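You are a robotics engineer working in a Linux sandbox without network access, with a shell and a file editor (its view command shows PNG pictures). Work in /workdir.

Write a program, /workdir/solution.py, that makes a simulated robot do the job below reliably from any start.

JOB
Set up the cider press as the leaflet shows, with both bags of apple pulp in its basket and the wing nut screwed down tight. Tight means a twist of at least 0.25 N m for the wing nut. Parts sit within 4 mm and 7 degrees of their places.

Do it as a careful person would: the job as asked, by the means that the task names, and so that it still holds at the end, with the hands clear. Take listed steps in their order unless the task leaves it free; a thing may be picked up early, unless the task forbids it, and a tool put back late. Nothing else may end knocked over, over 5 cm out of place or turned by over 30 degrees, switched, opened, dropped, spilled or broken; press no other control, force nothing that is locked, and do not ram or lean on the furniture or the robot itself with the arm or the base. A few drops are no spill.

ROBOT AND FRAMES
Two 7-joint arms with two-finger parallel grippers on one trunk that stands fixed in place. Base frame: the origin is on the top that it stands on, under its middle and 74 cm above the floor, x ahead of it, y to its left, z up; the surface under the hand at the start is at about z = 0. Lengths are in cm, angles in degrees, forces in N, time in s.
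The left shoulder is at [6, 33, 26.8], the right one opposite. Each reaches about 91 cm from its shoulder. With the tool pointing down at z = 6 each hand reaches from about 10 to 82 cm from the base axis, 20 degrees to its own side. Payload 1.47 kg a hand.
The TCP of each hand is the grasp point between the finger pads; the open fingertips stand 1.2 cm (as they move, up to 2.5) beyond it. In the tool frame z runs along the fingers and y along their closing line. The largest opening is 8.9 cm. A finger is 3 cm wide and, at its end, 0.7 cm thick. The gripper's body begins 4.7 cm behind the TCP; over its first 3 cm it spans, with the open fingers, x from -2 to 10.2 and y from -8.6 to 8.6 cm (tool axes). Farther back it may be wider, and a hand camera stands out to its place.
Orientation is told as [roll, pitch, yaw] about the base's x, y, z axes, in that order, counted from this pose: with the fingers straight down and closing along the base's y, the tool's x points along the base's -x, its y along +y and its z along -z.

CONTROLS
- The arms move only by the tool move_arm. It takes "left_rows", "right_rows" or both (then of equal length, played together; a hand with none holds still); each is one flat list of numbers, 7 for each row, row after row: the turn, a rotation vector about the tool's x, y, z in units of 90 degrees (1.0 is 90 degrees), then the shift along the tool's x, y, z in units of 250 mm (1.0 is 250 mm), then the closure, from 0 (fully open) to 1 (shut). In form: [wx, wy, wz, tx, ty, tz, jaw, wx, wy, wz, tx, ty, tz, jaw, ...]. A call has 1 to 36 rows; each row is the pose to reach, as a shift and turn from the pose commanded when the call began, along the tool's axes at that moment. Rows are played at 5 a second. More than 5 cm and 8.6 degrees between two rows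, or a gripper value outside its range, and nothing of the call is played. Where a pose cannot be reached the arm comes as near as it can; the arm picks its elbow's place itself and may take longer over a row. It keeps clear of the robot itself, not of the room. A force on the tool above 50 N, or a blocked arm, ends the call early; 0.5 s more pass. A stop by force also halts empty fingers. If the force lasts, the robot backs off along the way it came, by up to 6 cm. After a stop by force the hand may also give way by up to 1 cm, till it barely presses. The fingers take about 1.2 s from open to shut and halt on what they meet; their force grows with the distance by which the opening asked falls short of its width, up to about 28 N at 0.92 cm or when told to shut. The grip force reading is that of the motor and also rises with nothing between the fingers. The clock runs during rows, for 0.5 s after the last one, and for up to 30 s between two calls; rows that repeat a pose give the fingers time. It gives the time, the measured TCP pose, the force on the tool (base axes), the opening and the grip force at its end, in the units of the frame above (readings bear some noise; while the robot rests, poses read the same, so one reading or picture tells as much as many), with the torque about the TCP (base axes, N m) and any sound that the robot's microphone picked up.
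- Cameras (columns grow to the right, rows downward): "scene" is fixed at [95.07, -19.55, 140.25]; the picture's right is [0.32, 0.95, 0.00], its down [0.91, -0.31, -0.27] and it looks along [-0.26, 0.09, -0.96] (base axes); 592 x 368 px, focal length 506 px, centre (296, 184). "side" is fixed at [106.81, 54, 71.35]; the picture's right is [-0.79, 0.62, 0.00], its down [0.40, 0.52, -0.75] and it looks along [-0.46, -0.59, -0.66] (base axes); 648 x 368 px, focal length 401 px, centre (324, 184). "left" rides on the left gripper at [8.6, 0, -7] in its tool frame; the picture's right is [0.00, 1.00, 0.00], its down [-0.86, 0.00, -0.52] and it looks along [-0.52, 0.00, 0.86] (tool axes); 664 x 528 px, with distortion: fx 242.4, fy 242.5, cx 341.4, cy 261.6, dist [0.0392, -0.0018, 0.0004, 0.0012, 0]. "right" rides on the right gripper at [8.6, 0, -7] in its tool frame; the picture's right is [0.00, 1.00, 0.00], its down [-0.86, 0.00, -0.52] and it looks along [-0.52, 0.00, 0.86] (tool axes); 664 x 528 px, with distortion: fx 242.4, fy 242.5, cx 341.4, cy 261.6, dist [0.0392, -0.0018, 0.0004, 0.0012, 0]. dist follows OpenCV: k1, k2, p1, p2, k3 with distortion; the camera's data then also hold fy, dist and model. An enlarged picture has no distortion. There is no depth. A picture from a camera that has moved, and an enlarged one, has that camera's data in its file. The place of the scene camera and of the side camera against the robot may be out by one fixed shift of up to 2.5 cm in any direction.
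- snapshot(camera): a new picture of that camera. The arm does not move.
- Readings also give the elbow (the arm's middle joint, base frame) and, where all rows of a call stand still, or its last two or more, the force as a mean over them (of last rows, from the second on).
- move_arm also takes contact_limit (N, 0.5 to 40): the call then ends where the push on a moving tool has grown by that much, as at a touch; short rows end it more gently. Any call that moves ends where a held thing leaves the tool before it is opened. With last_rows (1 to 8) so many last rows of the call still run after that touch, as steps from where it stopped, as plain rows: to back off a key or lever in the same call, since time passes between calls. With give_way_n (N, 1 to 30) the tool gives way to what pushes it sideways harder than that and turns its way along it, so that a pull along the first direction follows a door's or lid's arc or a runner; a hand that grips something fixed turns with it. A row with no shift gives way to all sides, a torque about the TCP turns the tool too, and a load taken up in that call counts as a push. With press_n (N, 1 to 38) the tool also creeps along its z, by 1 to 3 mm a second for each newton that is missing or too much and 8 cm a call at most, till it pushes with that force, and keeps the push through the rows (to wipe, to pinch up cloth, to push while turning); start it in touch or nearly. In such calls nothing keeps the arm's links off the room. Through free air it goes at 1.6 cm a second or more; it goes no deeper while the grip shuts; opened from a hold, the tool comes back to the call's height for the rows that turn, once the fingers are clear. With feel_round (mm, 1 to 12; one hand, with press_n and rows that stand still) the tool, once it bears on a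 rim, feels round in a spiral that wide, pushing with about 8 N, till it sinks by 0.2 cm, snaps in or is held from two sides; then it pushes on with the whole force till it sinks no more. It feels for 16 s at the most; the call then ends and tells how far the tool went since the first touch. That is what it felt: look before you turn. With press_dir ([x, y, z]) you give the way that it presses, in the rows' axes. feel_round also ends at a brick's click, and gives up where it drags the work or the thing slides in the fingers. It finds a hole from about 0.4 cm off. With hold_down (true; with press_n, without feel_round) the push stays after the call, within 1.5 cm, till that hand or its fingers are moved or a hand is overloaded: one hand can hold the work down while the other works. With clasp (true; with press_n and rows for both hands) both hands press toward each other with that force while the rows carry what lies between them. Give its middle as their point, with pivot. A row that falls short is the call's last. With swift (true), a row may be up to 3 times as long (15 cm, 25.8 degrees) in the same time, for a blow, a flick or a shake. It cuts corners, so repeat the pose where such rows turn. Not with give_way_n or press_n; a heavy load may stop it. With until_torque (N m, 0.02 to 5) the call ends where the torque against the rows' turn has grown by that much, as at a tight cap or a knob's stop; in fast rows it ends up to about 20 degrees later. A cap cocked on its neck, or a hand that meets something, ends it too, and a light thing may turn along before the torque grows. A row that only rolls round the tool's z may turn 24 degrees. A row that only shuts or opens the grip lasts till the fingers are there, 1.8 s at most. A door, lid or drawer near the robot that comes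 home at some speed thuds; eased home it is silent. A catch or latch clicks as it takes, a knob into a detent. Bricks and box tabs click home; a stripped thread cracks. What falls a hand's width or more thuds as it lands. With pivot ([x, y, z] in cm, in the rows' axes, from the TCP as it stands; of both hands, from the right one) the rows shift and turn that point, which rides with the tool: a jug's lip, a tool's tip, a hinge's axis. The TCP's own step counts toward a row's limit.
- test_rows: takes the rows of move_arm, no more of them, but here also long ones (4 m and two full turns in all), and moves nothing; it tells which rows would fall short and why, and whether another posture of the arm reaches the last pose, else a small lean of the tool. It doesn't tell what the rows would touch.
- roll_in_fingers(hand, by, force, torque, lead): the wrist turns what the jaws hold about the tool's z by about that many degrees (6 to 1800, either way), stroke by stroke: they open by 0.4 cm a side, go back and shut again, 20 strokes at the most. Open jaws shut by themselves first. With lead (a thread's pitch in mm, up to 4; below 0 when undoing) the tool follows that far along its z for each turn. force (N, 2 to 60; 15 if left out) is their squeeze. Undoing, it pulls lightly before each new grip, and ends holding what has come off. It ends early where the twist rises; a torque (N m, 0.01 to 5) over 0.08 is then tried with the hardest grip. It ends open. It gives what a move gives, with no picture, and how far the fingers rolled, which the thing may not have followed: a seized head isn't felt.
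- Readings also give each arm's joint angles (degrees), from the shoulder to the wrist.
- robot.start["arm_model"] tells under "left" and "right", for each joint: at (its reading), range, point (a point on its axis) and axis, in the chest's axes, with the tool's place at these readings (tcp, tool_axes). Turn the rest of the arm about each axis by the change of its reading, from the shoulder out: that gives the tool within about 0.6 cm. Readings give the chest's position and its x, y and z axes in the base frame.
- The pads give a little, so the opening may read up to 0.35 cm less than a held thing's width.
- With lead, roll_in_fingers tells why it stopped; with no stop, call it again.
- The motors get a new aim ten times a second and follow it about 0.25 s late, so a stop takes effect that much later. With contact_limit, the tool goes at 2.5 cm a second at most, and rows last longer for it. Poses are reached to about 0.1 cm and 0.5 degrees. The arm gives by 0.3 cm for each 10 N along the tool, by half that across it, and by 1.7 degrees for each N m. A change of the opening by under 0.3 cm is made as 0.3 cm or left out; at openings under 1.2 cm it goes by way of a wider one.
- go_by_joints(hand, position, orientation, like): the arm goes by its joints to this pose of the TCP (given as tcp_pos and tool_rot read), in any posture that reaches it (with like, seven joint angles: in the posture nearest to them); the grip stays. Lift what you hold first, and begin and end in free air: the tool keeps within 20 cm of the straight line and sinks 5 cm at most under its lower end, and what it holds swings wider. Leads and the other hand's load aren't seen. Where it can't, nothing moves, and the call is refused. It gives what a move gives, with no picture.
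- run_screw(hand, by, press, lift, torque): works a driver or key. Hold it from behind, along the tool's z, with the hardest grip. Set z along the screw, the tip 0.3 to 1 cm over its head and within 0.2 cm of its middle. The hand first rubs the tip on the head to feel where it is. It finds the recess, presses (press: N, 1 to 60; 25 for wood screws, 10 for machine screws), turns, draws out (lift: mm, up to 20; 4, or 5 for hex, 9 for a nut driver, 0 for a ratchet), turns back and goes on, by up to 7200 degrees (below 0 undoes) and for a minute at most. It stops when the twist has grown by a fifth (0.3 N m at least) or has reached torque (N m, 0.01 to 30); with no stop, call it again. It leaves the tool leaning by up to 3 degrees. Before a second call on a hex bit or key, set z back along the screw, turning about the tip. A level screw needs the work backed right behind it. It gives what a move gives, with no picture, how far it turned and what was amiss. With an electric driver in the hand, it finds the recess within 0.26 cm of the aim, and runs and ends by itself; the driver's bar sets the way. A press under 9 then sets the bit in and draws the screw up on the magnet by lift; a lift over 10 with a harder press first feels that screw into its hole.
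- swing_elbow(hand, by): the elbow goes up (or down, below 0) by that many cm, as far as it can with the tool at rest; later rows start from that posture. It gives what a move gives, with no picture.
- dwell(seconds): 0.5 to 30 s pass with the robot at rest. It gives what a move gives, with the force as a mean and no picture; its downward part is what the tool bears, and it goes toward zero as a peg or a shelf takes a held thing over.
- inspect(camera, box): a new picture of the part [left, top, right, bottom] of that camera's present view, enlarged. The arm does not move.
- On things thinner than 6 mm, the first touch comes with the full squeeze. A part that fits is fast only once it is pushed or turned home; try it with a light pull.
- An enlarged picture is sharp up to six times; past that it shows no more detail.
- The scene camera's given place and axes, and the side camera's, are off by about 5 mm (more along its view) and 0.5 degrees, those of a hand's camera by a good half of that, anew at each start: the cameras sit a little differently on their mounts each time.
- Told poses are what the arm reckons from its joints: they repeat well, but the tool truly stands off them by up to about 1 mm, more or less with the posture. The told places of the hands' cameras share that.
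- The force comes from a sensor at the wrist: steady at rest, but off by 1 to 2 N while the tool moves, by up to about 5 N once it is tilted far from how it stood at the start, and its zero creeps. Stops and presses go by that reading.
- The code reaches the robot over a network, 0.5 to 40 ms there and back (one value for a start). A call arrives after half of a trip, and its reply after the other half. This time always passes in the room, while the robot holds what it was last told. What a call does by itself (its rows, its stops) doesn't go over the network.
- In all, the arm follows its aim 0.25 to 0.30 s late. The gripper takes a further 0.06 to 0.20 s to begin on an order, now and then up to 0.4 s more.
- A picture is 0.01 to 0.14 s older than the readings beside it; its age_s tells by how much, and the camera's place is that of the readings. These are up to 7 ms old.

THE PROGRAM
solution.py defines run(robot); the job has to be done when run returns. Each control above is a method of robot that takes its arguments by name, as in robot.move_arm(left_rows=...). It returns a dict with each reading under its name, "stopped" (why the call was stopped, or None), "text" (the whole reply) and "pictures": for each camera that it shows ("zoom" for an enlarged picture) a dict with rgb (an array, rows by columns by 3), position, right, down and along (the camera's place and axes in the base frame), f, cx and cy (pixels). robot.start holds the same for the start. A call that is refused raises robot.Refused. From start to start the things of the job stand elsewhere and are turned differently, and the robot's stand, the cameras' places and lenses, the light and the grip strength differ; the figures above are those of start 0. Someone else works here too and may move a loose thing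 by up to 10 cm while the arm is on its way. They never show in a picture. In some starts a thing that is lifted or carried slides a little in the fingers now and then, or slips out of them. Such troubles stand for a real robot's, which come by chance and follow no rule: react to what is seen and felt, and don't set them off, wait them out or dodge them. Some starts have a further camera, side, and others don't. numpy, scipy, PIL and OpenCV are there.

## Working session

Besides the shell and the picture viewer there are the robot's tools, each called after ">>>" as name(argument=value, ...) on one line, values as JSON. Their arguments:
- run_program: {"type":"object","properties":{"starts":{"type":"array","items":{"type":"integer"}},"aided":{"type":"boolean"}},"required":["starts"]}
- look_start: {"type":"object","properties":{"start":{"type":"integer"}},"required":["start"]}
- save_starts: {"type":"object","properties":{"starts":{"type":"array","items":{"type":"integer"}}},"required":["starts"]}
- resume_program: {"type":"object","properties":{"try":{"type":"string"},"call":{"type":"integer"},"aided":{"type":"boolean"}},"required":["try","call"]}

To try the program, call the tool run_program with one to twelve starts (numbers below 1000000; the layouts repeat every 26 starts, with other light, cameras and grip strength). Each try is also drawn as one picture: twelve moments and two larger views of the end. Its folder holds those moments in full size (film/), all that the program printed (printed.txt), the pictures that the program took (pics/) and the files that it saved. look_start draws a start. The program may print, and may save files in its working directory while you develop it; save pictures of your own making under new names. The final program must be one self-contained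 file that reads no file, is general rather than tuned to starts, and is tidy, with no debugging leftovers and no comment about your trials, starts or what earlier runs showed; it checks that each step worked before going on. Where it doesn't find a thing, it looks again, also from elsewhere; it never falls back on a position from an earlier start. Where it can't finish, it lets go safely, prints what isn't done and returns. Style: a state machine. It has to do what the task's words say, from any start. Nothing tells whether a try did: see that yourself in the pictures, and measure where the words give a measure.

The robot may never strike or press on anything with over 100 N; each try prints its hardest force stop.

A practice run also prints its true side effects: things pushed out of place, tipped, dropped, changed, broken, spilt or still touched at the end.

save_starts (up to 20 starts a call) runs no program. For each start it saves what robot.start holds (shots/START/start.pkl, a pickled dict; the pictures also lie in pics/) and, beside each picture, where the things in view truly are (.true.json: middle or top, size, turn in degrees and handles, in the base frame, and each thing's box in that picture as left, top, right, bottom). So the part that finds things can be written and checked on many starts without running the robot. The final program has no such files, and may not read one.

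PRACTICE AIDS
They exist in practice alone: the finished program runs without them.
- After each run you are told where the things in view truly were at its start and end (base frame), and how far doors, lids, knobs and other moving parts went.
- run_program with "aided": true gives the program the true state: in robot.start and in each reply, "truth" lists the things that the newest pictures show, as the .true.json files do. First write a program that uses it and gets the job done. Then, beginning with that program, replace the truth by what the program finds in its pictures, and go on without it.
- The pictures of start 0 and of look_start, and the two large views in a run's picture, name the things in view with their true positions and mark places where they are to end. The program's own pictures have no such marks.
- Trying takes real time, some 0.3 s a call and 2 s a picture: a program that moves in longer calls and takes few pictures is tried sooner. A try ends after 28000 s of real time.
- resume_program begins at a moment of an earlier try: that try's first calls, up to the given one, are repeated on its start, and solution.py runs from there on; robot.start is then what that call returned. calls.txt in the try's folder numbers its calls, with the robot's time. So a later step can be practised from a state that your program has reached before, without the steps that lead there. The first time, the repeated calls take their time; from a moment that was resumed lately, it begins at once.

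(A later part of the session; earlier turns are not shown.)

```bash
cd /workdir && sed -n 1,340p dev/p6.py
```

```text
# ---------------------------------------------------------------- the job

CALIBRATION_VIEWS = ((-110, 0, 31, 0), (-55, -15, 30, 0), (0, 0, 33, 10), (0, 0, 33, -10), (55, -15, 30, 0), (110, 0, 31, 0))
PROBES = np.array([(0, 0), *arc(0.17, steps=4)[:-1], *arc(0.33, 30, 390, 6)[:-1]])
STANDING = (0.5, 0.5, 0.3, 2, 2, 4)
IN_HOLDER = (0.5, 0.5, 0.1, 0, 0, 4)
AT_REST = (0.15, 0.15, 0.15, 1, 1, 1)
SEATED = (0.3, 0.3, 0, 0, 0, 4)
NUT_TORQUE, NUT_PITCH_MM, NUT_LEAST_RUN = 0.4, 2.0, 0.7
MOST_SETBACKS, MOST_SEARCHES, MOST_SET_DOWNS = 20, 2, 4
FAR, TRAY_SPAN, TRAY_DRAW = 75.0, 20.0, 8.0


class Job:
    """The state machine. Each state is a method that returns the next state; a Trouble leads to `recover`."""

    def __init__(self, robot):
        self.robot = robot
        self.hands = [Hand(robot, "left"), Hand(robot, "right")]
        for hand in self.hands:
            hand.neighbour = self.other(hand).skeleton()
        self.pan = self.leaflet = self.plan = None
        self.loose, self.seated, self.holders = [], [], []
        self.vacated = []                   # spots on the table that parts were taken from
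        self.upset = set()                  # kinds of parts that may have fallen over
        self.held = None                    # the carried part in the tool frame
        self.unladen = 0.0                  # the upward force reading before it was taken
        self.probe = np.zeros(2)            # by how much its way down was felt to lie to the side
        self.handle = None                  # the holder by which a tray is drawn nearer
        self.handle_home = None             # the pose it had before
        self.scene_shift = np.eye(4)
        self.pan_seen_afar = self.tight = False
        self.corrections, self.searches, self.set_downs, self.balks = (defaultdict(int) for _ in range(4))
        self.setbacks = 0

    def run(self):
        state = self.prepare
        while state:
            trace(self, state)  #dbg
            try:
                state = state()
            except (Trouble, self.robot.Refused) as trouble:
                print(f"Setback in '{state.__name__}': {trouble}.")
                say("SETBACK", state.__name__, trouble)  #dbg
                self.setbacks += 1
                state = self.recover if self.setbacks <= MOST_SETBACKS else self.withdraw if self.setbacks < MOST_SETBACKS + 3 else self.report

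    # ---- what is known of the table

    def things(self, *but):
        return [thing for thing in (self.pan, self.leaflet, *self.seated, *self.loose) if thing and thing not in but]

    def relief(self, *but):
        return Relief([body for thing in self.things(*but) + self.holders for body in thing.bodies()])

    def free_seats(self, name):
        return [seat for seat in KINDS[name].seats if not any((part.name, part.plan.seat) == (name, seat) for part in self.seated)]

    def missing(self, name):
        return len(self.free_seats(name)) - sum(part.name == name for part in self.loose)

    def basket(self):
        return [part for part in self.seated if part.name == "basket half"]

    def on_tray(self, holder):
        return [thing for thing in self.loose + self.holders if apart(thing.pose, holder.pose)[0] < TRAY_SPAN]

    def handles(self, name):
        """The empty holders on the trays of the far parts of a kind."""
        far = {part for part in self.loose if part.name == name and np.linalg.norm(part.middle() - self.nearest(part).chain.shoulder) > FAR}
        return [holder for holder in self.holders if far & set(self.on_tray(holder)) and all(part.holder is not holder for part in self.loose)]

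    def tray_drawn(self):
        return self.handle is not None and apart(self.handle.pose, self.handle_home)[0] > 2

    def move_press(self, pose):
        for part in self.seated:
            part.pose = pose @ inverse(self.pan.pose) @ part.pose
        self.pan.pose = pose

    # ---- moving and looking

    def fly(self, hand, goal):
        """Bring one hand to a pose while the other keeps out of the way."""
        relief = self.relief()
        self.other(hand).park(relief)
        hand.fly(goal, relief, None if self.held is None else moved(self.held, self.plan.part.shape.corners))

    def hover(self, hand, pose, by):
        """Bring a hand to rest at a height over a pose."""
        if not close_to(hand.pose, raised(pose, by), 5, 3):
            self.fly(hand, raised(pose, by + 2))
        hand.settle(raised(pose, by))

    def other(self, hand):
        return self.hands[hand is self.hands[0]]

    def lookouts(self):
        """Wide views of the table, each from another place."""
        for hand in self.hands:
            hand.park(self.relief())
        yield View(mosaic(self.robot, "scene"), self.scene_shift)
        for radius, bearing, tilt in ((34, 8, 0), (46, -35, -15), (46, 20, -15), (50, -10, -25)):
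            for hand in self.hands:
                self.fly(hand, hand.polar(radius, bearing, 44, tilt))
                yield hand.view(mosaic(self.robot, hand.side))

    def around(self, part):
        return self.things(part) + [holder for holder in self.holders if holder is not part.holder]

    def sight(self, hand, part, reach):
        """Look for a loose part near where it is thought to be; tells how well it matches."""
        sought = Thing(part.name + " with holder" * bool(part.holder), part.pose)
        leeway, turn = (AT_REST, 0) if part.fallen() else (IN_HOLDER if part.holder else STANDING, 25)
        view = hand.look(sought.corners(), reach + 1)
        match = locate([view], sought, reach, self.around(part), leeway, turn)
        note("sight", [view], sought, match, self.things(part), part.pose)  #dbg
        if match > 0.5:
            part.pose = sought.pose if lean_of(sought.pose) > 2.5 else upright(sought.pose)
            if part.holder:
                part.holder.pose = part.pose
        return match

    def examine(self, part, reach, to_beat):
        """Look from two sides for a part that may have fallen over; tells how well it matches."""
        hand, sought, views = self.nearest(part), Thing(part.name, part.pose), []
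        size = np.ptp(part.corners(), axis=0).max()
        for tilt in (0, -30):
            self.fly(hand, hand.viewpoint(part.middle(), self.relief(), tilt, 18 + size))
            views.append(hand.look(part.middle()[None], size / 2 + reach))
        match = locate_fallen(views, sought, [np.eye(4)] + attitudes(part.name), reach, self.things(part) + self.holders)
        note("examine", views, sought, match, self.things(part) + self.holders, part.pose)  #dbg
        if match > to_beat:
            part.pose, part.holder = sought.pose, None
        return match

    def nearest(self, thing):
        return min(self.hands, key=lambda hand: np.linalg.norm(hand.chain.shoulder - thing.pose[:3, 3]))

    def look_down_on(self, thing):
        """Bring the camera of the nearest hand over a thing, unless it already has a good view; gives that hand."""
        hand = self.nearest(thing)
        if not hand.overlooks(thing.corners()):
            self.fly(hand, hand.viewpoint(thing.corners().mean(0), self.relief()))
        return hand

    def confirm(self, part, let_fall=False):
        """Make sure of a loose part from close by, or else forget it."""
        match = 0.0
        with suppress(OutOfReach):
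            if not part.fallen():
                match = self.sight(self.look_down_on(part), part, 2.0)
            if (let_fall or part.fallen() or part.name in self.upset and match > 0.3) and match < (0.6 if part.holder else 0.7):
                match = max(match, self.examine(part, 7.0 if let_fall else 2.5, match))
        if match <= 0.5 or overlap(part, self.things(part)):
            self.loose.remove(part)
        elif part.holder and part.holder not in self.holders:
            self.holders.append(part.holder)

    def still_there(self, reach):
        """Whether the part that is to be taken has stayed within `reach` of where it was."""
        part, expected = self.plan.part, self.plan.part.pose
        if self.sight(self.plan.hand, part, 1.5) <= (0.35 if part.fallen() else 0.5):
            raise Trouble(f"the {part.name} is not where it was")
        return close_to(expected, part.pose, reach, 12 * reach)

    def check_press(self, hand, *parts):
        """Update the places of the pan and the basket from where the hand is, or else from the side; gives the view that showed them."""
        for eye, reach in ((hand, 0.25), (self.other(hand), 2.0)):
            view = eye.look(np.concatenate([thing.corners() for thing in (self.pan, *self.seated)]), reach + 0.8)
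            pan = Thing("pan", self.pan.pose)
            view.screens += [hand.screen()] * (eye is not hand)
            match = locate([view], pan, reach, [*self.seated, *parts], (0.2, 0.2, 0, 0, 0, 1), 0)
            note("press", [view], pan, match, [*self.seated, *parts], self.pan.pose)  #dbg
            if match > 0.45:
                self.move_press(pan.pose)
                for half in self.basket():
                    match = fit_thing([view], half, (0.1, 0.1, 0, 0, 0, 1), [*self.things(half), *parts], BLURS[3:])
                    note("half", [view], half, match, [*self.things(half), *parts], self.pan.pose @ half.plan.place)  #dbg
                return view
        raise Trouble("the press is not where it was")

    def misfit(self, part):
        """How far a seated part is out of place or turned, as a share of what is allowed."""
        place, allow = self.pan.pose @ part.plan.place, KINDS[part.name].allow
        points = np.array([[0, 0, 0], (part.shape.corners.min(0) + part.shape.corners.max(0)) / 2])
        gap = np.linalg.norm(moved(part.pose, points) - moved(place, points), axis=1).max()
        return max(gap / allow[0], apart(part.pose, place)[1] / allow[1] * (part.shape.symmetry < ANY_TURN))

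    def seen_in_place(self, view, part):
        """Find a seated part in a view of the press, first close to its place and then farther off."""
        place = self.pan.pose @ part.plan.place
        for reach, turn in ((0.5, 10), (2.0, 40)):
            seen = Thing(part.name, place)
            match = locate([view], seen, reach, self.things(part), SEATED, turn)
            note("verify", [view], seen, match, self.things(part), place)  #dbg
            if match > 0.42:
                part.pose = seen.pose
                return True
        return False

    def both_views(self, hand, part):
        """Views of a part at or over the press: from the hand that is there, and from the side by the resting hand."""
        aside = self.other(hand).look(np.r_[self.pan.corners(), part.corners()], 1.5)
        aside.screens.append(hand.screen())
        before = aside.pose  #dbg
        line_up(aside, self.pan, [*self.seated, part])
        say("line up", (aside.pose - before)[:3, 3])  #dbg
        return [hand.look(part.corners(), 1.5), aside]

    # ---- carrying

    def load(self):
        return Thing(self.plan.part.name, self.plan.hand.pose @ self.held)

    def holding(self):
        return self.held is not None and abs(self.plan.hand.opening - self.plan.kind.width) < 0.5

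    def check_grip(self):
        if not self.holding():
            raise Trouble(f"the {self.plan.part.name} has slipped out")

    def caught(self):
        """Whether the hand bears more than the part that it has lifted."""
        self.check_grip()
        say("weight", self.plan.part.name, "%.1f" % (self.unladen - self.plan.hand.force[2]))  #dbg
        return self.unladen - self.plan.hand.force[2] > self.plan.kind.weight + 1.5

    def check_load(self):
        """See how the carried part sits between the fingers; True if that is as it was."""
        hand, load = self.plan.hand, self.load()
        self.check_grip()
        views = self.both_views(hand, load)
        match = locate_in_jaws(views, load, hand.pose, self.things())
        note("load", views, load, match, self.things(), hand.pose @ self.held)  #dbg
        if match < 0.35:
            raise Trouble(f"the {load.name} cannot be made out between the fingers")
        steady = close_to(load.pose, self.load().pose, 0.4, 2.5)
        self.held = inverse(hand.pose) @ load.pose
        return steady

    def target(self, height, outward=0.0, along=0.0):
        """The tool pose that holds the carried part level, at a height over its place."""
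        plan = self.plan
        x, y, _, yaw = plan.seat
        axes = (self.pan.pose @ frame(yaw=math.degrees(math.atan2(y, x)) if y else yaw))[:2, :2]
        shift = axes @ ([outward, along * np.sign(plan.grip[1, 3])] + self.probe)
        place = self.pan.pose @ plan.place
        if plan.part.name == "staple":
            place[:, 3] = np.mean([half.pose @ inverse(half.plan.place) @ plan.place[:, 3] for half in self.basket()], axis=0)
        if plan.part.shape.symmetry == ANY_TURN:
            place = place @ frame(yaw=yaw_of(plan.grip @ self.held))
        return frame(*shift, height) @ place @ inverse(self.held)

    def height_left(self):
        """How high the carried part is over its place."""
        return self.load().pose[2, 3] - self.plan.seat[2]

    def lower(self, height, enough, outward=0.0, along=0.0, pace=0.25):
        """Lower the carried part to a height over its place; where it lands higher than `enough`, try again a little to the side."""
        hand = self.plan.hand
        for self.probe in self.probe + PROBES:
            hand.settle(self.target(self.height_left(), outward, along))
            touched = hand.feel(self.target(height, outward, along), 4.0, pace)
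            self.check_grip()
            say("lower %.1f" % height, self.probe, touched, "left %.2f" % self.height_left(), hand.force)  #dbg
            if not touched or self.height_left() < enough:
                return
            self.check_load()
            if self.height_left() < enough:
                return
            hand.follow([raised(hand.pose, 0.6)], 0.5)
        raise Trouble(f"the {self.plan.part.name} does not go down to its place")

    def count_as_seated(self):
        plan, part, kind, self.held = self.plan, self.plan.part, KINDS[self.plan.part.name], None
        if plan.kind.pinched:
            part.pose = raised(self.pan.pose @ plan.place, kind.drop)
            self.plan = make_plan(part, kind, plan.seat, self.pan, self.hands, self.relief()) or plan
        part.pose, part.plan, part.holder = self.pan.pose @ self.plan.place, self.plan, None
        self.seated.append(part)
        self.corrections.clear()

    def let_go(self, pose):
        """Lower the carried part till it stands on the table, about at a pose, and open the fingers."""
        plan, hand = self.plan, self.plan.hand
        hand.feel(raised(pose @ inverse(self.held), -0.8), 4.0, 0.25)
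        hand.set_opening(plan.kind.spread, 3)
        plan.part.pose, self.held = pose, None
        self.loose.append(plan.part)
        hand.back_off(plan.before(hand.pose, 5))

    def slide_tray(self, goal):
        """Take a tray by its handle and slide it, with what stands on it, till the handle is at a pose."""
        hand, relief, motion = self.nearest(self.handle), self.relief(), goal @ inverse(self.handle.pose)
        costs, poses = map(np.array, zip(*HOLDER_GRIPS[self.handle.name]))
        poses = self.handle.pose @ poses
        hand.closure = 1 - HOLDER_OPENING / FULL_OPENING
        pose = hand.easiest(poses, costs / 2 + relief.crowding(poses, HOLDER_OPENING) + hand.strain(motion @ poses, relief), relief)
        self.hover(hand, pose, 4)
        if not hand.feel(pose) or hand.pose[2, 3] < pose[2, 3] + 0.4:
            hand.set_opening(0, 1)
            start = hand.pose
            if abs(hand.opening - HOLDER_WIDTH) < 0.6:
                hand.play([between(start, motion @ start, share) for share in np.linspace(0, 1, 19)[1:]], contact_limit=20)
            say("tray", tool_angles(pose), hand.opening, (hand.pose - start)[:3, 3], hand.force)  #dbg
            for thing in self.on_tray(self.handle):
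                thing.pose = frame(*(hand.pose - start)[:2, 3]) @ thing.pose
            hand.set_opening(HOLDER_OPENING, 3)
        hand.back_off(raised(hand.pose, 4))
        if apart(self.handle.pose, goal)[0] > 2:
            raise Trouble("the tray has not come along")

    def clear_hands(self):
        """Put back what is carried, take note of what was lost, and bring both hands to rest."""
        if self.holding():
            self.hover(self.plan.hand, self.plan.part.pose @ inverse(self.held), 3)
            self.let_go(self.plan.part.pose)
        elif self.held is not None:
            plan, part, load = self.plan, self.plan.part, self.load()
            plan.hand.set_opening(min(FULL_OPENING, max(plan.hand.opening + 1.0, plan.kind.release)), 3)
            self.upset.add(part.name)
            if plan.seat and np.linalg.norm((self.target(0) - plan.hand.pose)[:2, 3]) < 2:
                self.count_as_seated()
            else:
                if np.linalg.norm((load.pose - part.pose)[:2, 3]) > 1.5:
                    part.pose, part.holder = frame(*load.pose[:2, 3], TRAY_FLOOR, yaw_of(load.pose)), None
                self.loose.append(part)
                self.held = None
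        for hand in self.hands:
            hand.park(self.relief())

    # ---- states

    def prepare(self):
        for hand in self.hands:
            hand.closure = 0.0
            hand.follow([raised(hand.pose, max(0, 38 - hand.pose[2, 3]))])
```

```bash
cd /workdir && sed -n 340,690p dev/p6.py
```

```text
            hand.follow([raised(hand.pose, max(0, 38 - hand.pose[2, 3]))])
            hand.unfold(hand.rest)
        return self.find_press

    def find_press(self):
        """Find the pan, and the leaflet, which the arms have to keep clear of."""
        found = None
        for count, view in enumerate(self.lookouts()):
            for match, leaflet in search(view, "leaflet", TABLE[2:4] + TABLE[8:10], 14, 0)[:1] if not self.leaflet else ():
                note("leaflet", [view], leaflet, match)  #dbg
                self.leaflet = leaflet if match > 0.5 else None
            for match, rim in search(view, "pan rim", TABLE, 12, 0)[:1] if not found else ():
                note("pan", [view], rim, match)  #dbg
                found, self.pan_seen_afar = (rim if match > (0.3 if self.seated else 0.4) else None), count == 0
            if found and (self.leaflet or count >= 2):
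                break
        if not found or self.searches["pan"] > MOST_SEARCHES:
            print("The press pan cannot be made out.")
            return self.withdraw
        self.pan = self.pan or Thing("pan", found.pose)
        self.move_press(frame(*found.pose[:3, 3], yaw_of(self.pan.pose)))
        return self.calibrate

    def calibrate(self):
        """Look at the pan from many sides, to learn both where it stands and how each arm and its camera truly sit."""
        middle, results = self.pan.pose[:3, 3].copy(), {}
        for hand in self.hands:
            hand.watch(middle + [0, 0, 18])
            self.other(hand).neighbour = hand.skeleton()
            hand.correct(np.eye(4), np.eye(4))
        for hand, offset in itertools.product(self.hands, (0, 25, -25)):
            views = []
            for turn, tilt, z, aside in CALIBRATION_VIEWS if hand not in results else ():
                goal = hand.aimed(middle, turn + offset, tilt, z, aside)
                if hand.flight(hand.pose, goal, self.relief(), hand.outline()):
                    self.fly(hand, goal)
                    views.append(hand.look(self.pan.corners(), 2.5))
            if views:
                match, pose, error = calibrate_camera(views, self.pan.pose, self.seated)
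                note("cal", views, Thing("pan", pose), match)  #dbg
                if match > (0.5 if self.seated else 0.6):
                    results[hand] = pose, error
        poses = [pose for pose, _ in results.values()]
        if not poses or not close_to(poses[0], poses[-1], 1.2, 4):
            self.pan = self.pan if self.seated else None
            self.searches["pan"] += 1
            raise Trouble("the close views do not show the whole pan in one place")
        self.move_press(between(poses[0], poses[-1], 0.5))
        for hand, (pose, error) in results.items():
            hand.correct(frame(*(self.pan.pose - pose)[:3, 3]), error)
        if self.pan_seen_afar:
            self.scene_shift = frame(*self.pan.pose[:3, 3] - middle) @ self.scene_shift
        return self.find_parts

    def find_parts(self):
        """Find every part that is still to go on, and confirm each from close by."""
        lookouts = self.lookouts()
        while any(map(self.missing, KINDS)):
            view = next(lookouts, None)
            if view is None:
                for name in filter(self.missing, KINDS):
                    print(f"A {name} is not to be seen.")
                    self.searches[name] += 1
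                    self.upset.add(name)
                break
            guesses = [guess for name in filter(self.missing, KINDS) for guess in guess_parts(view, name, self.things(), name in self.upset)]
            guesses = [part for match, part in sorted(guesses, key=lambda guess: -guess[0]) if match > 0.4]
            while True:
                picked = []
                for part in guesses:
                    if self.missing(part.name) and not overlap(part, self.things()):
                        picked.append(part)
                        self.loose.append(part)
                if not picked:
                    break
                for part in sorted(picked, key=lambda part: -part.pose[1, 3]):
                    guesses.remove(part)
                    self.confirm(part)
        return self.choose

    def choose(self):
        """Take up the leaflet's next step."""
        name = next((name for name in KINDS if self.free_seats(name)), None)
        if name is None:
            return self.tighten
        if self.missing(name) and self.searches[name] < MOST_SEARCHES:
            return self.find_parts
        plans, fallen = [], []
        for part in (part for part in self.loose if part.name == name):
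            relief = self.relief(part)
            fallen += [part] * part.fallen()
            for kind in [KINDS[name]] if not part.fallen() else ways_to_pinch(part, relief) if KINDS[name].stand else ():
                plans += filter(None, (make_plan(part, kind, seat, self.pan, self.hands, relief) for seat in self.free_seats(name)))
        self.plan = best_plan(plans)
        if (not self.plan or self.balks[name] > 1) and self.handles(name) and not self.tray_drawn():
            if self.handle not in self.handles(name):
                self.handle = self.handles(name)[0]
                self.handle_home = self.handle.pose
            return self.draw_tray
        for part in fallen if self.set_downs[name] < MOST_SET_DOWNS else ():
            self.plan = self.plan or plan_standing_up(part, self.hands, self.vacated + [part.middle()[:2]], self.relief(part))
        if not self.plan:
            print(f"There is no {name} that can be taken to its place.")
            return self.withdraw
        show_plan(self)  #dbg
        return self.approach

    def draw_tray(self):
        """A part stands too far off: draw its tray toward the arm, along one of its edges and not toward the press."""
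        home = self.handle_home
        ways = (home @ turns_of(4))[:, :3, 0]
        ways = np.delete(ways, np.argmax(ways @ (self.pan.pose - home)[:3, 3]), 0)
        way = ways[np.argmax(ways @ (self.nearest(self.handle).chain.shoulder - home[:3, 3]))]
        self.slide_tray(frame(*TRAY_DRAW * way[:2]) @ home)
        return self.choose

    def approach(self):
        plan, hand = self.plan, self.plan.hand
        hand.closure = 1 - plan.kind.spread / FULL_OPENING
        self.fly(hand, plan.before(plan.part.pose @ plan.grip, 7))
        hand.tidy(6)
        return self.grasp if self.still_there(0.8) else self.choose

    def grasp(self):
        plan, part, hand = self.plan, self.plan.part, self.plan.hand
        take = part.pose @ plan.grip
        hand.settle(plan.before(take, 6))
        self.unladen = hand.force[2]
        if hand.feel(take):
            if apart(hand.pose, take)[0] > 0.55:
                hand.back_off(plan.before(take, 6))
                self.balks[part.name] += 1
                raise Trouble(f"the fingers met something above the {part.name}")
            hand.follow([raised(hand.pose, 0.15)], 0.5)
        if not self.still_there(0.6):
            hand.follow([plan.before(hand.pose, 7)], 2)
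            return self.choose
        hand.set_opening(0, 1)
        self.held, self.probe = inverse(plan.grip), np.zeros(2)
        self.loose.remove(part)
        say("width", hand.opening)  #dbg
        if not self.holding():
            raise Trouble(f"the fingers missed the {part.name}")
        hand.follow([raised(hand.pose, 4)], 2)
        sabotage(self)  #dbg
        if self.caught() and not part.fallen():
            return self.work_free
        if not part.fallen() and not part.holder:
            self.vacated.append(part.middle()[:2])
        return self.carry if plan.seat else self.set_down

    def work_free(self):
        """The part is jammed in something that would come along: tip it about its foot, each way in turn, and lift it clear."""
        plan, part, hand = self.plan, self.plan.part, self.plan.hand
        take, sole = part.pose @ plan.grip, part.shape.corners[part.shape.corners[:, 2] < 1]
        for way in (-45, 45, -90, 90, 180):
            hand.feel(take)
            foot = part.pose @ frame(yaw=way) @ frame(moved(frame(yaw=-way), sole)[:, 0].max())
            hand.play([foot @ nudge([0, 0, 0, 0, tip, 0]) @ inverse(foot) @ take for tip in np.arange(2.5, 21, 2.5)], contact_limit=15)
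            hand.follow([raised(hand.pose, 2)], 2)
            hand.follow([raised(take, 3)], 2)
            if not self.caught():
                spots = self.vacated or [part.middle()[:2]]
                self.plan = plan_setting_down(plan, part.shape.resting(np.eye(4)), spots, self.relief()) or plan
                return self.carry if self.plan.seat else self.set_down
        self.let_go(part.pose)
        print(f"The {part.name} is stuck.")
        return self.withdraw

    def set_down(self):
        """Stand the carried part on a free spot, to be taken afresh from there."""
        plan, part = self.plan, self.plan.part
        self.set_downs[part.name] += 1
        self.upset.add(part.name)
        self.hover(plan.hand, plan.place @ plan.grip, 3)
        self.check_grip()
        self.let_go(plan.place)
        part.pose, part.holder = frame(*part.pose[:2, 3], TRAY_FLOOR, yaw_of(part.pose)), None
        self.confirm(part, let_fall=True)
        return self.choose

    def carry(self):
        name, hand, aside = self.plan.part.name, self.plan.hand, self.plan.kind.aside
        self.fly(hand, self.target(entry_height(name) + HOVER, aside))
        self.check_press(hand, self.load())
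        for _ in range(3):
            steady = self.check_load()
            hand.settle(self.target(entry_height(name), aside))
            if steady:
                return self.place
        raise Trouble(f"the {name} does not keep still between the fingers")

    def place(self):
        plan, hand, kind = self.plan, self.plan.hand, self.plan.kind
        entry = entry_height(plan.part.name)
        if entry - 2.2 > kind.near:
            self.lower(entry - 2.2, entry - 2.0, kind.aside)
            self.lower(kind.near, kind.near + 0.3, kind.aside, pace=0.5)
            self.check_load()
        sunk = (hand.pose @ inverse(plan.grip) - self.load().pose)[2, 3]
        self.lower(max(-0.5, kind.drop - sunk) if kind.drop else -0.5, kind.drop + kind.slack, *kind.bias)
        peek("release", hand)  #dbg
        falls = kind.drop or self.height_left() > 0.4
        hand.set_opening(kind.release, 3)
        self.count_as_seated()
        hand.back_off(plan.before(hand.pose, 3))
        return self.press_home if falls and not self.plan.kind.pinched else self.verify

    def press_home(self):
        """Press a part that had to be let go from above its place with the closed fingertips, till it is felt to sit."""
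        part, hand = self.plan.part, self.plan.hand
        peek("dropped", hand)  #dbg
        thumb = part.pose @ frame(self.plan.kind.thumb) @ self.plan.grip
        thumb = raised(thumb, part.corners()[:, 2].max() - moved(thumb, gripper_skin(0))[:, 2].min())
        hand.set_opening(0, 1)
        self.hover(hand, thumb, 3)
        for force in (3.0, 6.0, 12.0):
            hand.feel(raised(thumb, -0.7), force, 0.25)
            height = hand.pose[2, 3] - thumb[2, 3]
            say("thumb", force, "%.2f" % height, hand.force)  #dbg
            if height < 0.6:
                break
        hand.back_off(raised(hand.pose, 4))
        if height >= 0.6:
            print(f"The {part.name} stands {height:.1f} cm too high.")
        return self.verify

    def verify(self):
        """Look straight down the spindle at the parts that went on last, and have the worst of them set right."""
        last, hand = self.seated[-1].name, self.seated[-1].plan.hand
        self.fly(hand, hand.viewpoint(self.pan.pose[:3, 3], self.relief(), PLUMB_TILT, 37))
        view, spindle = self.check_press(hand), Thing("spindle", self.pan.pose)
        match = locate([view], spindle, 0.25, self.seated, (0.2, 0.2, 0, 0, 0, 0))
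        say("spindle %.2f" % match, (spindle.pose - self.pan.pose)[:2, 3])  #dbg
        if match > 0.6:
            self.move_press(spindle.pose)
        parts = [part for part in self.seated if part.name == last or (part.name, last) == ("staple", "bag")]
        for part in parts:
            if not self.seen_in_place(view, part):
                self.seated.remove(part)
                self.upset.add(part.name)
                raise Trouble(f"the {part.name} is not in its place")
        parts += self.basket() if last in ("staple", "bag") else []
        parts = [part for part in parts if self.misfit(part) > 1 and self.corrections[part] < part.plan.kind.corrections]
        if not parts:
            return self.choose
        self.plan = max(parts, key=lambda part: (list(KINDS).index(part.name), self.misfit(part))).plan
        self.corrections[self.plan.part] += 1
        say("FIX", self.plan.part.name, "%.2f" % self.misfit(self.plan.part))  #dbg
        return self.drag_bag if self.plan.part.name == "bag" else self.slide

    def drag_bag(self):
        """No finger fits between a bag and the basket, so set both fingertips on top of it and drag it to its place."""
        bag, hand = self.plan.part, self.plan.hand
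        costs, poses = map(np.array, zip(*DRAG_POSES))
        poses = bag.pose @ poses
        room = self.relief(*(part for part in self.seated if part.name == "bag")).crowding(poses, DRAG_OPENING)
        hand.closure = 1 - DRAG_OPENING / FULL_OPENING
        pose = hand.easiest(poses, costs + np.minimum(room, 20), self.relief())
        self.hover(hand, pose, 3)
        if not hand.feel(raised(pose, -0.7), 4.0, 0.25) or hand.pose[2, 3] > pose[2, 3] + 1.8:
            raise Trouble("the fingertips do not find the top of the bag")
        hand.drag(between(bag.pose, self.pan.pose @ self.plan.place, 1.15) @ inverse(bag.pose), DRAG_FORCE)
        hand.back_off(raised(hand.pose, 4))
        return self.verify

    def slide(self):
        """Close the jaws on a seated part, which turns it straight, and slide it to its place."""
        plan, part, hand, kind = self.plan, self.plan.part, self.plan.hand, self.plan.kind
        goal = self.pan.pose @ plan.place @ plan.grip
        shift = frame(*(part.pose @ plan.grip - goal)[:2, 3])
        goal = frame(*-kind.regrip / 2 * goal[:2, 2], kind.regrip) @ goal
        relief, poses = self.relief(part), np.array([shift @ goal, goal])
        opening = next((width for width in (kind.spread, kind.release) if np.isfinite(relief.crowding(poses, width)).all()), None)
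        if opening is None or kind.pinched:
            self.corrections[part] = kind.corrections
            return self.verify
        hand.closure = 1 - opening / FULL_OPENING
        self.hover(hand, shift @ goal, 4)
        if not hand.feel(shift @ goal, 4.0) or hand.pose[2, 3] < goal[2, 3] + 0.3:
            hand.set_opening(0, 1)
            hand.feel(inverse(shift) @ hand.pose, 12.0, 0.15)
            hand.set_opening(kind.release, 3)
            part.pose = self.pan.pose @ plan.place
        hand.back_off(raised(hand.pose, 4))
        return self.verify

    def tighten(self):
        """Run the nut down till the twist rises. If that comes too soon, the nut may sit askew: undo it and begin again."""
        nut = self.seated[-1]
        hand, kind = nut.plan.hand, KINDS[nut.name]
        pose = tool_frame([*self.pan.pose[:2, 3], nut.pose[2, 3] + kind.grips[0][1][2, 3] + 0.2], yaw_of(nut.pose @ nut.plan.grip))
        for attempt in range(3):
            hand.closure = 1 - kind.spread / FULL_OPENING
            self.hover(hand, pose, 3)
            if hand.feel(pose):
                raise Trouble("the fingers met something above the wing nut")
            stuck = any(hand.roll(1800, NUT_PITCH_MM, NUT_TORQUE) for _ in range(4))
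            run_down = pose[2, 3] - hand.pose[2, 3]
            say("stuck", stuck, "run down %.2f" % run_down)  #dbg
            self.tight = stuck and run_down > NUT_LEAST_RUN
            if stuck and not self.tight and attempt < 2:
                hand.roll(-min(1800, 360 + 3600 * max(0, run_down) / NUT_PITCH_MM), -NUT_PITCH_MM, 2 * NUT_TORQUE)
            hand.set_opening(kind.spread, 2)
            hand.follow([raised(hand.pose, 4)], 1.5)
            if self.tight or not stuck:
                break
        final(self)  #dbg
        return self.withdraw

    def recover(self):
        """Make sure again of the part that was in hand, and of the press."""
        self.clear_hands()
        if self.tight:
            return self.withdraw
        if self.plan and self.plan.part in self.loose:
            self.confirm(self.plan.part, let_fall=self.plan.part.name in self.upset)
        if not self.pan:
            return self.find_press
        try:
            self.check_press(self.look_down_on(self.pan))
        except Trouble:
            return self.find_press
        return self.verify if self.seated else self.choose

    def withdraw(self):
        """Put back what is carried, or failing that set it down right where it is, and bring the hands to rest."""
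        with suppress(Trouble):
            self.clear_hands()
        if self.holding():
            self.let_go(raised(self.load().pose, -self.load().corners()[:, 2].min()))
        self.clear_hands()
        return self.return_tray if self.tray_drawn() else self.report

    def return_tray(self):
        self.slide_tray(self.handle_home)
        return self.withdraw

    def report(self):
        undone = [f"{len(self.free_seats(name))} x {name} not in place" for name in KINDS if self.free_seats(name)]
        undone += [f"a {part.name} may be out of place" for part in self.seated if self.misfit(part) > 2]
        undone += ["wing nut not tight"] * (not self.tight) + ["tray not put back"] * self.tray_drawn()
        print("Not done: " + "; ".join(undone) + "." if undone else "The press is set up and the wing nut is tight.")


def run(robot):
    Job(robot).run()
```

>>> run_program(starts=[24,50,76,102], aided=true)

```text
start 24: the program crashed; ended at 1031 s after 564 calls; force stops 0; side effects: none; picture: runs/047_start24/film.png
truly, at the start (base frame, cm): press pan middle [52.3, -1.0, 11.1], turned 140.0 degrees; drain plate middle [59.7, -19.9, 1.6], turned 135.0 degrees; basket half middle [70.1, -31.7, 5.4], turned 135.0 degrees; lock staple middle [87.8, -19.4, 2.7], turned 135.0 degrees; apple pulp bag middle [33.6, 8.2, 3.9], turned 135.0 degrees; half-moon plate middle [22.0, 19.1, 1.8], turned 135.0 degrees; press block middle [73.2, -10.7, 1.7], turned 135.0 degrees; basket half middle [77.5, -24.3, 5.4], turned 135.0 degrees; lock staple middle [82.9, -14.4, 2.7], turned 135.0 degrees; apple pulp bag middle [40.3, 14.9, 3.9], turned 135.0 degrees; half-moon plate middle [29.1, 27.2, 1.8], turned 81.0 degrees; press block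 middle [68.9, -6.4, 1.7], turned 135.0 degrees; thrust plate middle [49.0, 21.4, 1.4], turned 135.0 degrees; brass washer middle [42.6, 27.8, 1.4], turned 135.0 degrees; wing nut middle [35.4, 34.6, 2.0], turned 135.0 degrees; pulp tray middle [35.0, 21.6, 0.6], turned 135.0 degrees
truly, at the end (base frame, cm): press pan middle [52.3, -1.0, 11.1], turned 140.0 degrees; drain plate middle [52.1, -1.3, 5.7], turned 144.0 degrees; basket half middle [54.2, 1.4, 9.5], turned -40.0 degrees; lock staple middle [58.1, -6.5, 13.4], turned 142.0 degrees; apple pulp bag middle [50.2, -3.6, 8.6], turned 138.0 degrees; half-moon plate middle [50.1, -3.8, 13.5], turned 140.0 degrees; press block middle [53.9, -2.8, 16.2], turned 139.0 degrees; basket half middle [49.7, -4.1, 9.5], turned 139.0 degrees; lock staple middle [45.9, 3.8, 13.4], turned 142.0 degrees; apple pulp bag middle [54.0, 1.1, 8.6], turned -39.0 degrees; half-moon plate middle [53.9, 0.9, 13.5], turned -40.0 degrees; press block middle [50.2, 0.2, 16.2], turned 139.0 degrees; thrust plate middle [52.0, -1.4, 18.5], turned 155.0 degrees; brass washer middle [52.0, -1.4, 19.7], turned 140.0 degrees; wing nut middle [52.0, -1.3, 21.5], turned 47.0 degrees
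Traceback (most recent call last):
  File "solution.py", line 2112, in run
    try: _run(Spy(robot))
         ~~~~^^^^^^^^^^^^
  File "solution.py", line 2026, in run
    Job(robot).run()
    ~~~~~~~~~~~~~~^^
  File "solution.py", line 1383, in run
    state = state()
  File "solution.py", line 2021, in report
    undone += ["wing nut not tight"] * (not self.tight) + ["tray not put back"] * self.tray_drawn()
                                                          ~~~~~~~~~~~~~~~~~~~~~~^~~~~~~~~~~~~~~~~~~
TypeError: can't multiply sequence by non-int of type 'numpy.bool'

start 50: the program crashed; ended at 1035 s after 563 calls; force stops 0; side effects: none; picture: runs/047_start50/film.png
truly, at the start (base frame, cm): press pan middle [52.3, -1.0, 11.1], turned 140.0 degrees; drain plate middle [59.7, -19.9, 1.6], turned 135.0 degrees; basket half middle [70.1, -31.7, 5.4], turned 135.0 degrees; lock staple middle [87.8, -19.4, 2.7], turned 135.0 degrees; apple pulp bag middle [33.6, 8.2, 3.9], turned 135.0 degrees; half-moon plate middle [22.0, 19.1, 1.8], turned 135.0 degrees; press block middle [73.2, -10.7, 1.7], turned 135.0 degrees; basket half middle [77.6, -24.2, 5.4], turned 135.0 degrees; lock staple middle [82.9, -14.4, 2.7], turned 135.0 degrees; apple pulp bag middle [40.3, 14.9, 3.9], turned 135.0 degrees; half-moon plate middle [29.1, 27.2, 1.8], turned 81.0 degrees; press block middle [68.9, -6.4, 1.7], turned 135.0 degrees; thrust plate middle [49.0, 21.4, 1.4], turned 135.0 degrees; brass washer middle [42.6, 27.8, 1.4], turned 135.0 degrees; wing nut middle [35.3, 34.7, 2.0], turned 135.0 degrees; press leaflet middle [23.3, -22.5, 13.3], turned 121.0 degrees
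truly, at the end (base frame, cm): press pan middle [52.3, -1.0, 11.1], turned 140.0 degrees; drain plate middle [52.1, -1.2, 5.7], turned 135.0 degrees; basket half middle [54.3, 1.4, 9.5], turned -40.0 degrees; lock staple middle [58.0, -6.5, 13.4], turned 142.0 degrees; apple pulp bag middle [50.1, -3.5, 8.6], turned 140.0 degrees; half-moon plate middle [53.7, 1.0, 13.5], turned -41.0 degrees; press block middle [53.8, -2.8, 16.2], turned 140.0 degrees; basket half middle [49.7, -4.0, 9.5], turned 139.0 degrees; lock staple middle [45.9, 3.9, 13.4], turned 141.0 degrees; apple pulp bag middle [53.9, 0.9, 8.6], turned -43.0 degrees; half-moon plate middle [50.2, -3.7, 13.5], turned 140.0 degrees; press block middle [50.2, 0.1, 16.2], turned 140.0 degrees; thrust plate middle [52.0, -1.3, 18.5], turned 155.0 degrees; brass washer middle [51.9, -1.3, 19.7], turned 139.0 degrees; wing nut middle [52.0, -1.3, 21.5], turned 46.0 degrees
Traceback (most recent call last):
  File "solution.py", line 2112, in run
    try: _run(Spy(robot))
         ~~~~^^^^^^^^^^^^
  File "solution.py", line 2026, in run
    Job(robot).run()
    ~~~~~~~~~~~~~~^^
  File "solution.py", line 1383, in run
    state = state()
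  File "solution.py", line 2021, in report
    undone += ["wing nut not tight"] * (not self.tight) + ["tray not put back"] * self.tray_drawn()
                                                          ~~~~~~~~~~~~~~~~~~~~~~^~~~~~~~~~~~~~~~~~~
TypeError: can't multiply sequence by non-int of type 'numpy.bool'

start 76: the program crashed; ended at 1085 s after 591 calls; force stops 0; side effects: none; picture: runs/047_start76/film.png
truly, at the start (base frame, cm): press pan middle [52.3, -1.0, 11.1], turned 140.0 degrees; drain plate middle [59.7, -19.9, 1.6], turned 135.0 degrees; basket half middle [70.1, -31.7, 5.4], turned 135.0 degrees; lock staple middle [87.8, -19.4, 2.7], turned 135.0 degrees; apple pulp bag middle [33.6, 8.2, 3.9], turned 135.0 degrees; half-moon plate middle [22.0, 19.1, 1.8], turned 135.0 degrees; press block middle [73.2, -10.7, 1.7], turned 135.0 degrees; basket half middle [77.6, -24.2, 5.4], turned 135.0 degrees; lock staple middle [82.9, -14.4, 2.7], turned 135.0 degrees; apple pulp bag middle [40.3, 14.9, 3.9], turned 135.0 degrees; half-moon plate middle [29.1, 27.2, 1.8], turned 81.0 degrees; press block middle [68.9, -6.4, 1.7], turned 135.0 degrees; thrust plate middle [49.0, 21.4, 1.4], turned 135.0 degrees; brass washer middle [42.6, 27.8, 1.4], turned 135.0 degrees; wing nut middle [35.3, 34.7, 2.0], turned 135.0 degrees; press leaflet middle [23.3, -22.5, 13.3], turned 121.0 degrees
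truly, at the end (base frame, cm): press pan middle [52.3, -0.9, 11.1], turned 140.0 degrees; drain plate middle [52.0, -1.4, 5.7], turned 138.0 degrees; basket half middle [54.3, 1.4, 9.5], turned -41.0 degrees; lock staple middle [58.1, -6.6, 13.4], turned 142.0 degrees; apple pulp bag middle [50.1, -3.7, 8.6], turned 140.0 degrees; half-moon plate middle [53.9, 0.9, 13.5], turned -40.0 degrees; press block middle [53.8, -2.9, 16.2], turned 139.0 degrees; basket half middle [49.8, -4.1, 9.5], turned 139.0 degrees; lock staple middle [45.9, 3.8, 13.4], turned 142.0 degrees; apple pulp bag middle [53.9, 0.8, 8.6], turned -41.0 degrees; half-moon plate middle [50.0, -3.8, 13.5], turned 140.0 degrees; press block middle [50.2, 0.2, 16.2], turned 140.0 degrees; thrust plate middle [52.0, -1.4, 18.5], turned 155.0 degrees; brass washer middle [51.9, -1.3, 19.7], turned 140.0 degrees; wing nut middle [52.0, -1.3, 21.5], turned 46.0 degrees
Setback in 'grasp': the right arm was stopped: stopped in row 4 (right hand): the held thing left the tool; the commanded pose is now the measured one.
Traceback (most recent call last):
  File "solution.py", line 2112, in run
    try: _run(Spy(robot))
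         ~~~~^^^^^^^^^^^^
  File "solution.py", line 2026, in run
    Job(robot).run()
    ~~~~~~~~~~~~~~^^
  File "solution.py", line 1383, in run
    state = state()
  File "solution.py", line 2021, in report
    undone += ["wing nut not tight"] * (not self.tight) + ["tray not put back"] * self.tray_drawn()
                                                          ~~~~~~~~~~~~~~~~~~~~~~^~~~~~~~~~~~~~~~~~~
TypeError: can't multiply sequence by non-int of type 'numpy.bool'

start 102: the program crashed; ended at 1091 s after 596 calls; force stops 0; side effects: none; picture: runs/047_start102/film.png
truly, at the start (base frame, cm): press pan middle [52.3, -1.0, 11.1], turned 140.0 degrees; drain plate middle [59.7, -19.9, 1.6], turned 135.0 degrees; basket half middle [70.1, -31.7, 5.4], turned 135.0 degrees; lock staple middle [87.8, -19.4, 2.7], turned 135.0 degrees; apple pulp bag middle [33.6, 8.2, 3.9], turned 135.0 degrees; half-moon plate middle [22.0, 19.1, 1.8], turned 135.0 degrees; press block middle [73.2, -10.7, 1.7], turned 135.0 degrees; basket half middle [77.6, -24.2, 5.4], turned 135.0 degrees; lock staple middle [82.9, -14.4, 2.7], turned 135.0 degrees; apple pulp bag middle [40.3, 14.9, 3.9], turned 135.0 degrees; half-moon plate middle [29.1, 27.2, 1.8], turned 81.0 degrees; press block middle [68.9, -6.4, 1.7], turned 135.0 degrees; thrust plate middle [49.0, 21.4, 1.4], turned 135.0 degrees; brass washer middle [42.6, 27.8, 1.4], turned 135.0 degrees; wing nut middle [35.3, 34.7, 2.0], turned 135.0 degrees; pulp tray middle [35.0, 21.6, 0.6], turned 135.0 degrees
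truly, at the end (base frame, cm): press pan middle [52.3, -1.0, 11.1], turned 140.0 degrees; drain plate middle [52.1, -1.4, 5.7], turned 142.0 degrees; basket half middle [54.3, 1.5, 9.5], turned -40.0 degrees; lock staple middle [58.1, -6.5, 13.4], turned 142.0 degrees; apple pulp bag middle [50.2, -3.8, 8.6], turned 140.0 degrees; half-moon plate middle [53.9, 1.0, 13.5], turned -41.0 degrees; press block middle [50.2, 0.2, 16.2], turned 140.0 degrees; basket half middle [49.7, -4.0, 9.5], turned 139.0 degrees; lock staple middle [45.9, 3.9, 13.4], turned 142.0 degrees; apple pulp bag middle [53.8, 1.0, 8.6], turned -41.0 degrees; half-moon plate middle [50.1, -3.5, 13.5], turned 140.0 degrees; press block middle [53.9, -2.8, 16.2], turned 139.0 degrees; thrust plate middle [52.0, -1.3, 18.5], turned 155.0 degrees; brass washer middle [52.0, -1.3, 19.7], turned 140.0 degrees; wing nut middle [52.0, -1.3, 21.5], turned 45.0 degrees
Setback in 'approach': the basket half is not where it was.
Traceback (most recent call last):
  File "solution.py", line 2112, in run
    try: _run(Spy(robot))
         ~~~~^^^^^^^^^^^^
  File "solution.py", line 2026, in run
    Job(robot).run()
    ~~~~~~~~~~~~~~^^
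  File "solution.py", line 1383, in run
    state = state()
  File "solution.py", line 2021, in report
    undone += ["wing nut not tight"] * (not self.tight) + ["tray not put back"] * self.tray_drawn()
                                                          ~~~~~~~~~~~~~~~~~~~~~~^~~~~~~~~~~~~~~~~~~
TypeError: can't multiply sequence by non-int of type 'numpy.bool'
```

```bash
cd /workdir; for s in 24 50 76 102; do echo == $s; grep -n -i -E "tray|SETBACK|stuck|FIX" runs/047_start$s/dbg.txt | cut -c1-220; done; python dev/score.py 047 2>&1 | tail -30
```

```text
== 24
119:[300 s, call 184, cpu 88] draw_tray
120:      tray [ 44.93 -30.     0.  ] 1.81 [-5.65 -5.55 -0.02] [1.7 1.8 0. ]
178:      FIX bag 2.17
189:      FIX bag 1.92
232:      FIX bag 2.89
245:      FIX bag 1.08
257:      FIX bag 1.18
456:      stuck True run down 1.27
460:[1008 s, call 556, cpu 121] return_tray
461:      tray [ 44.93 -30.     0.  ] 1.81 [5.67 5.55 0.03] [ 0.6 -0.6  0.1]
== 50
119:[314 s, call 191, cpu 71] draw_tray
120:      tray [ 45.06 -50.     0.  ] 1.79 [-5.63 -5.61 -0.01] [2.4 1.9 4.2]
178:      FIX bag 2.65
189:      FIX bag 1.77
233:      FIX bag 2.31
245:      FIX bag 1.51
444:      stuck True run down 0.97
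448:[1007 s, call 553, cpu 104] return_tray
449:      tray [ 45.06 -40.     0.  ] 1.79 [5.67 5.59 0.02] [ 0.6 -0.2  0.1]
== 76
119:[317 s, call 191, cpu 82] draw_tray
120:      tray [ 44.94 -40.     0.  ] 1.8 [-5.63 -5.71  0.01] [1.3 0.4 0.9]
178:      FIX bag 2.55
189:      FIX bag 1.76
200:      FIX bag 1.62
244:      FIX bag 2.07
317:      SETBACK grasp the right arm was stopped: stopped in row 4 (right hand): the held thing left the tool; the commanded pose is now the measured one
464:      stuck True run down 1.04
468:[1056 s, call 579, cpu 118] return_tray
469:      tray [ 44.94 -50.     0.  ] 1.8 [ 5.65  5.7  -0.07] [ 1.2 -0.3  1.3]
== 102
49:      SETBACK approach the basket half is not where it was
136:      FIX staple 1.18
145:[368 s, call 222, cpu 98] draw_tray
146:      tray [ 45.04 -40.     0.  ] 1.8 [-5.56 -5.64 -0.02] [1.2 1.1 0.4]
204:      FIX bag 2.50
248:      FIX bag 2.35
261:      FIX bag 1.77
273:      FIX bag 1.09
472:      stuck True run down 1.08
476:[1063 s, call 584, cpu 130] return_tray
477:      tray [ 45.04 -40.     0.  ] 1.8 [ 5.56  5.71 -0.01] [-0.3 -0.4  0.7]
start102 14 dra 0.13/0 bas 0.18/0 bas 0.11/-1 sta 0.03/2 sta 0.16/2 bag 0.19/0 bag 0.15/-1 hal 0.13/-1 hal 0.15/0 blo 0.08/0 blo 0.16/-1 thr 0.09/0 was 0.09/0 win 0.09/0
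_start24 14 dra 0.16/0 bas 0.09/0 bas 0.01/-1 sta 0.03/2 sta 0.07/2 bag 0.13/-2 bag 0.27/1 hal 0.15/0 hal 0.04/0 blo 0.16/-1 blo 0.08/-1 thr 0.03/0 was 0.03/0 win 0.09/0
_start50 14 dra 0.23/0 bas 0.08/0 bas 0.11/-1 sta 0.11/2 sta 0.16/1 bag 0.15/0 bag 0.04/-3 hal 0.21/-1 hal 0.13/0 blo 0.10/0 blo 0.03/0 thr 0.09/0 was 0.12/0 win 0.09/0
_start76 14 dra 0.11/0 bas 0.05/-1 bas 0.14/-1 sta 0.17/2 sta 0.08/2 bag 0.15/0 bag 0.17/-1 hal 0.08/0 hal 0.26/0 blo 0.10/-1 blo 0.03/0 thr 0.11/0 was 0.07/0 win 0.03/0
```

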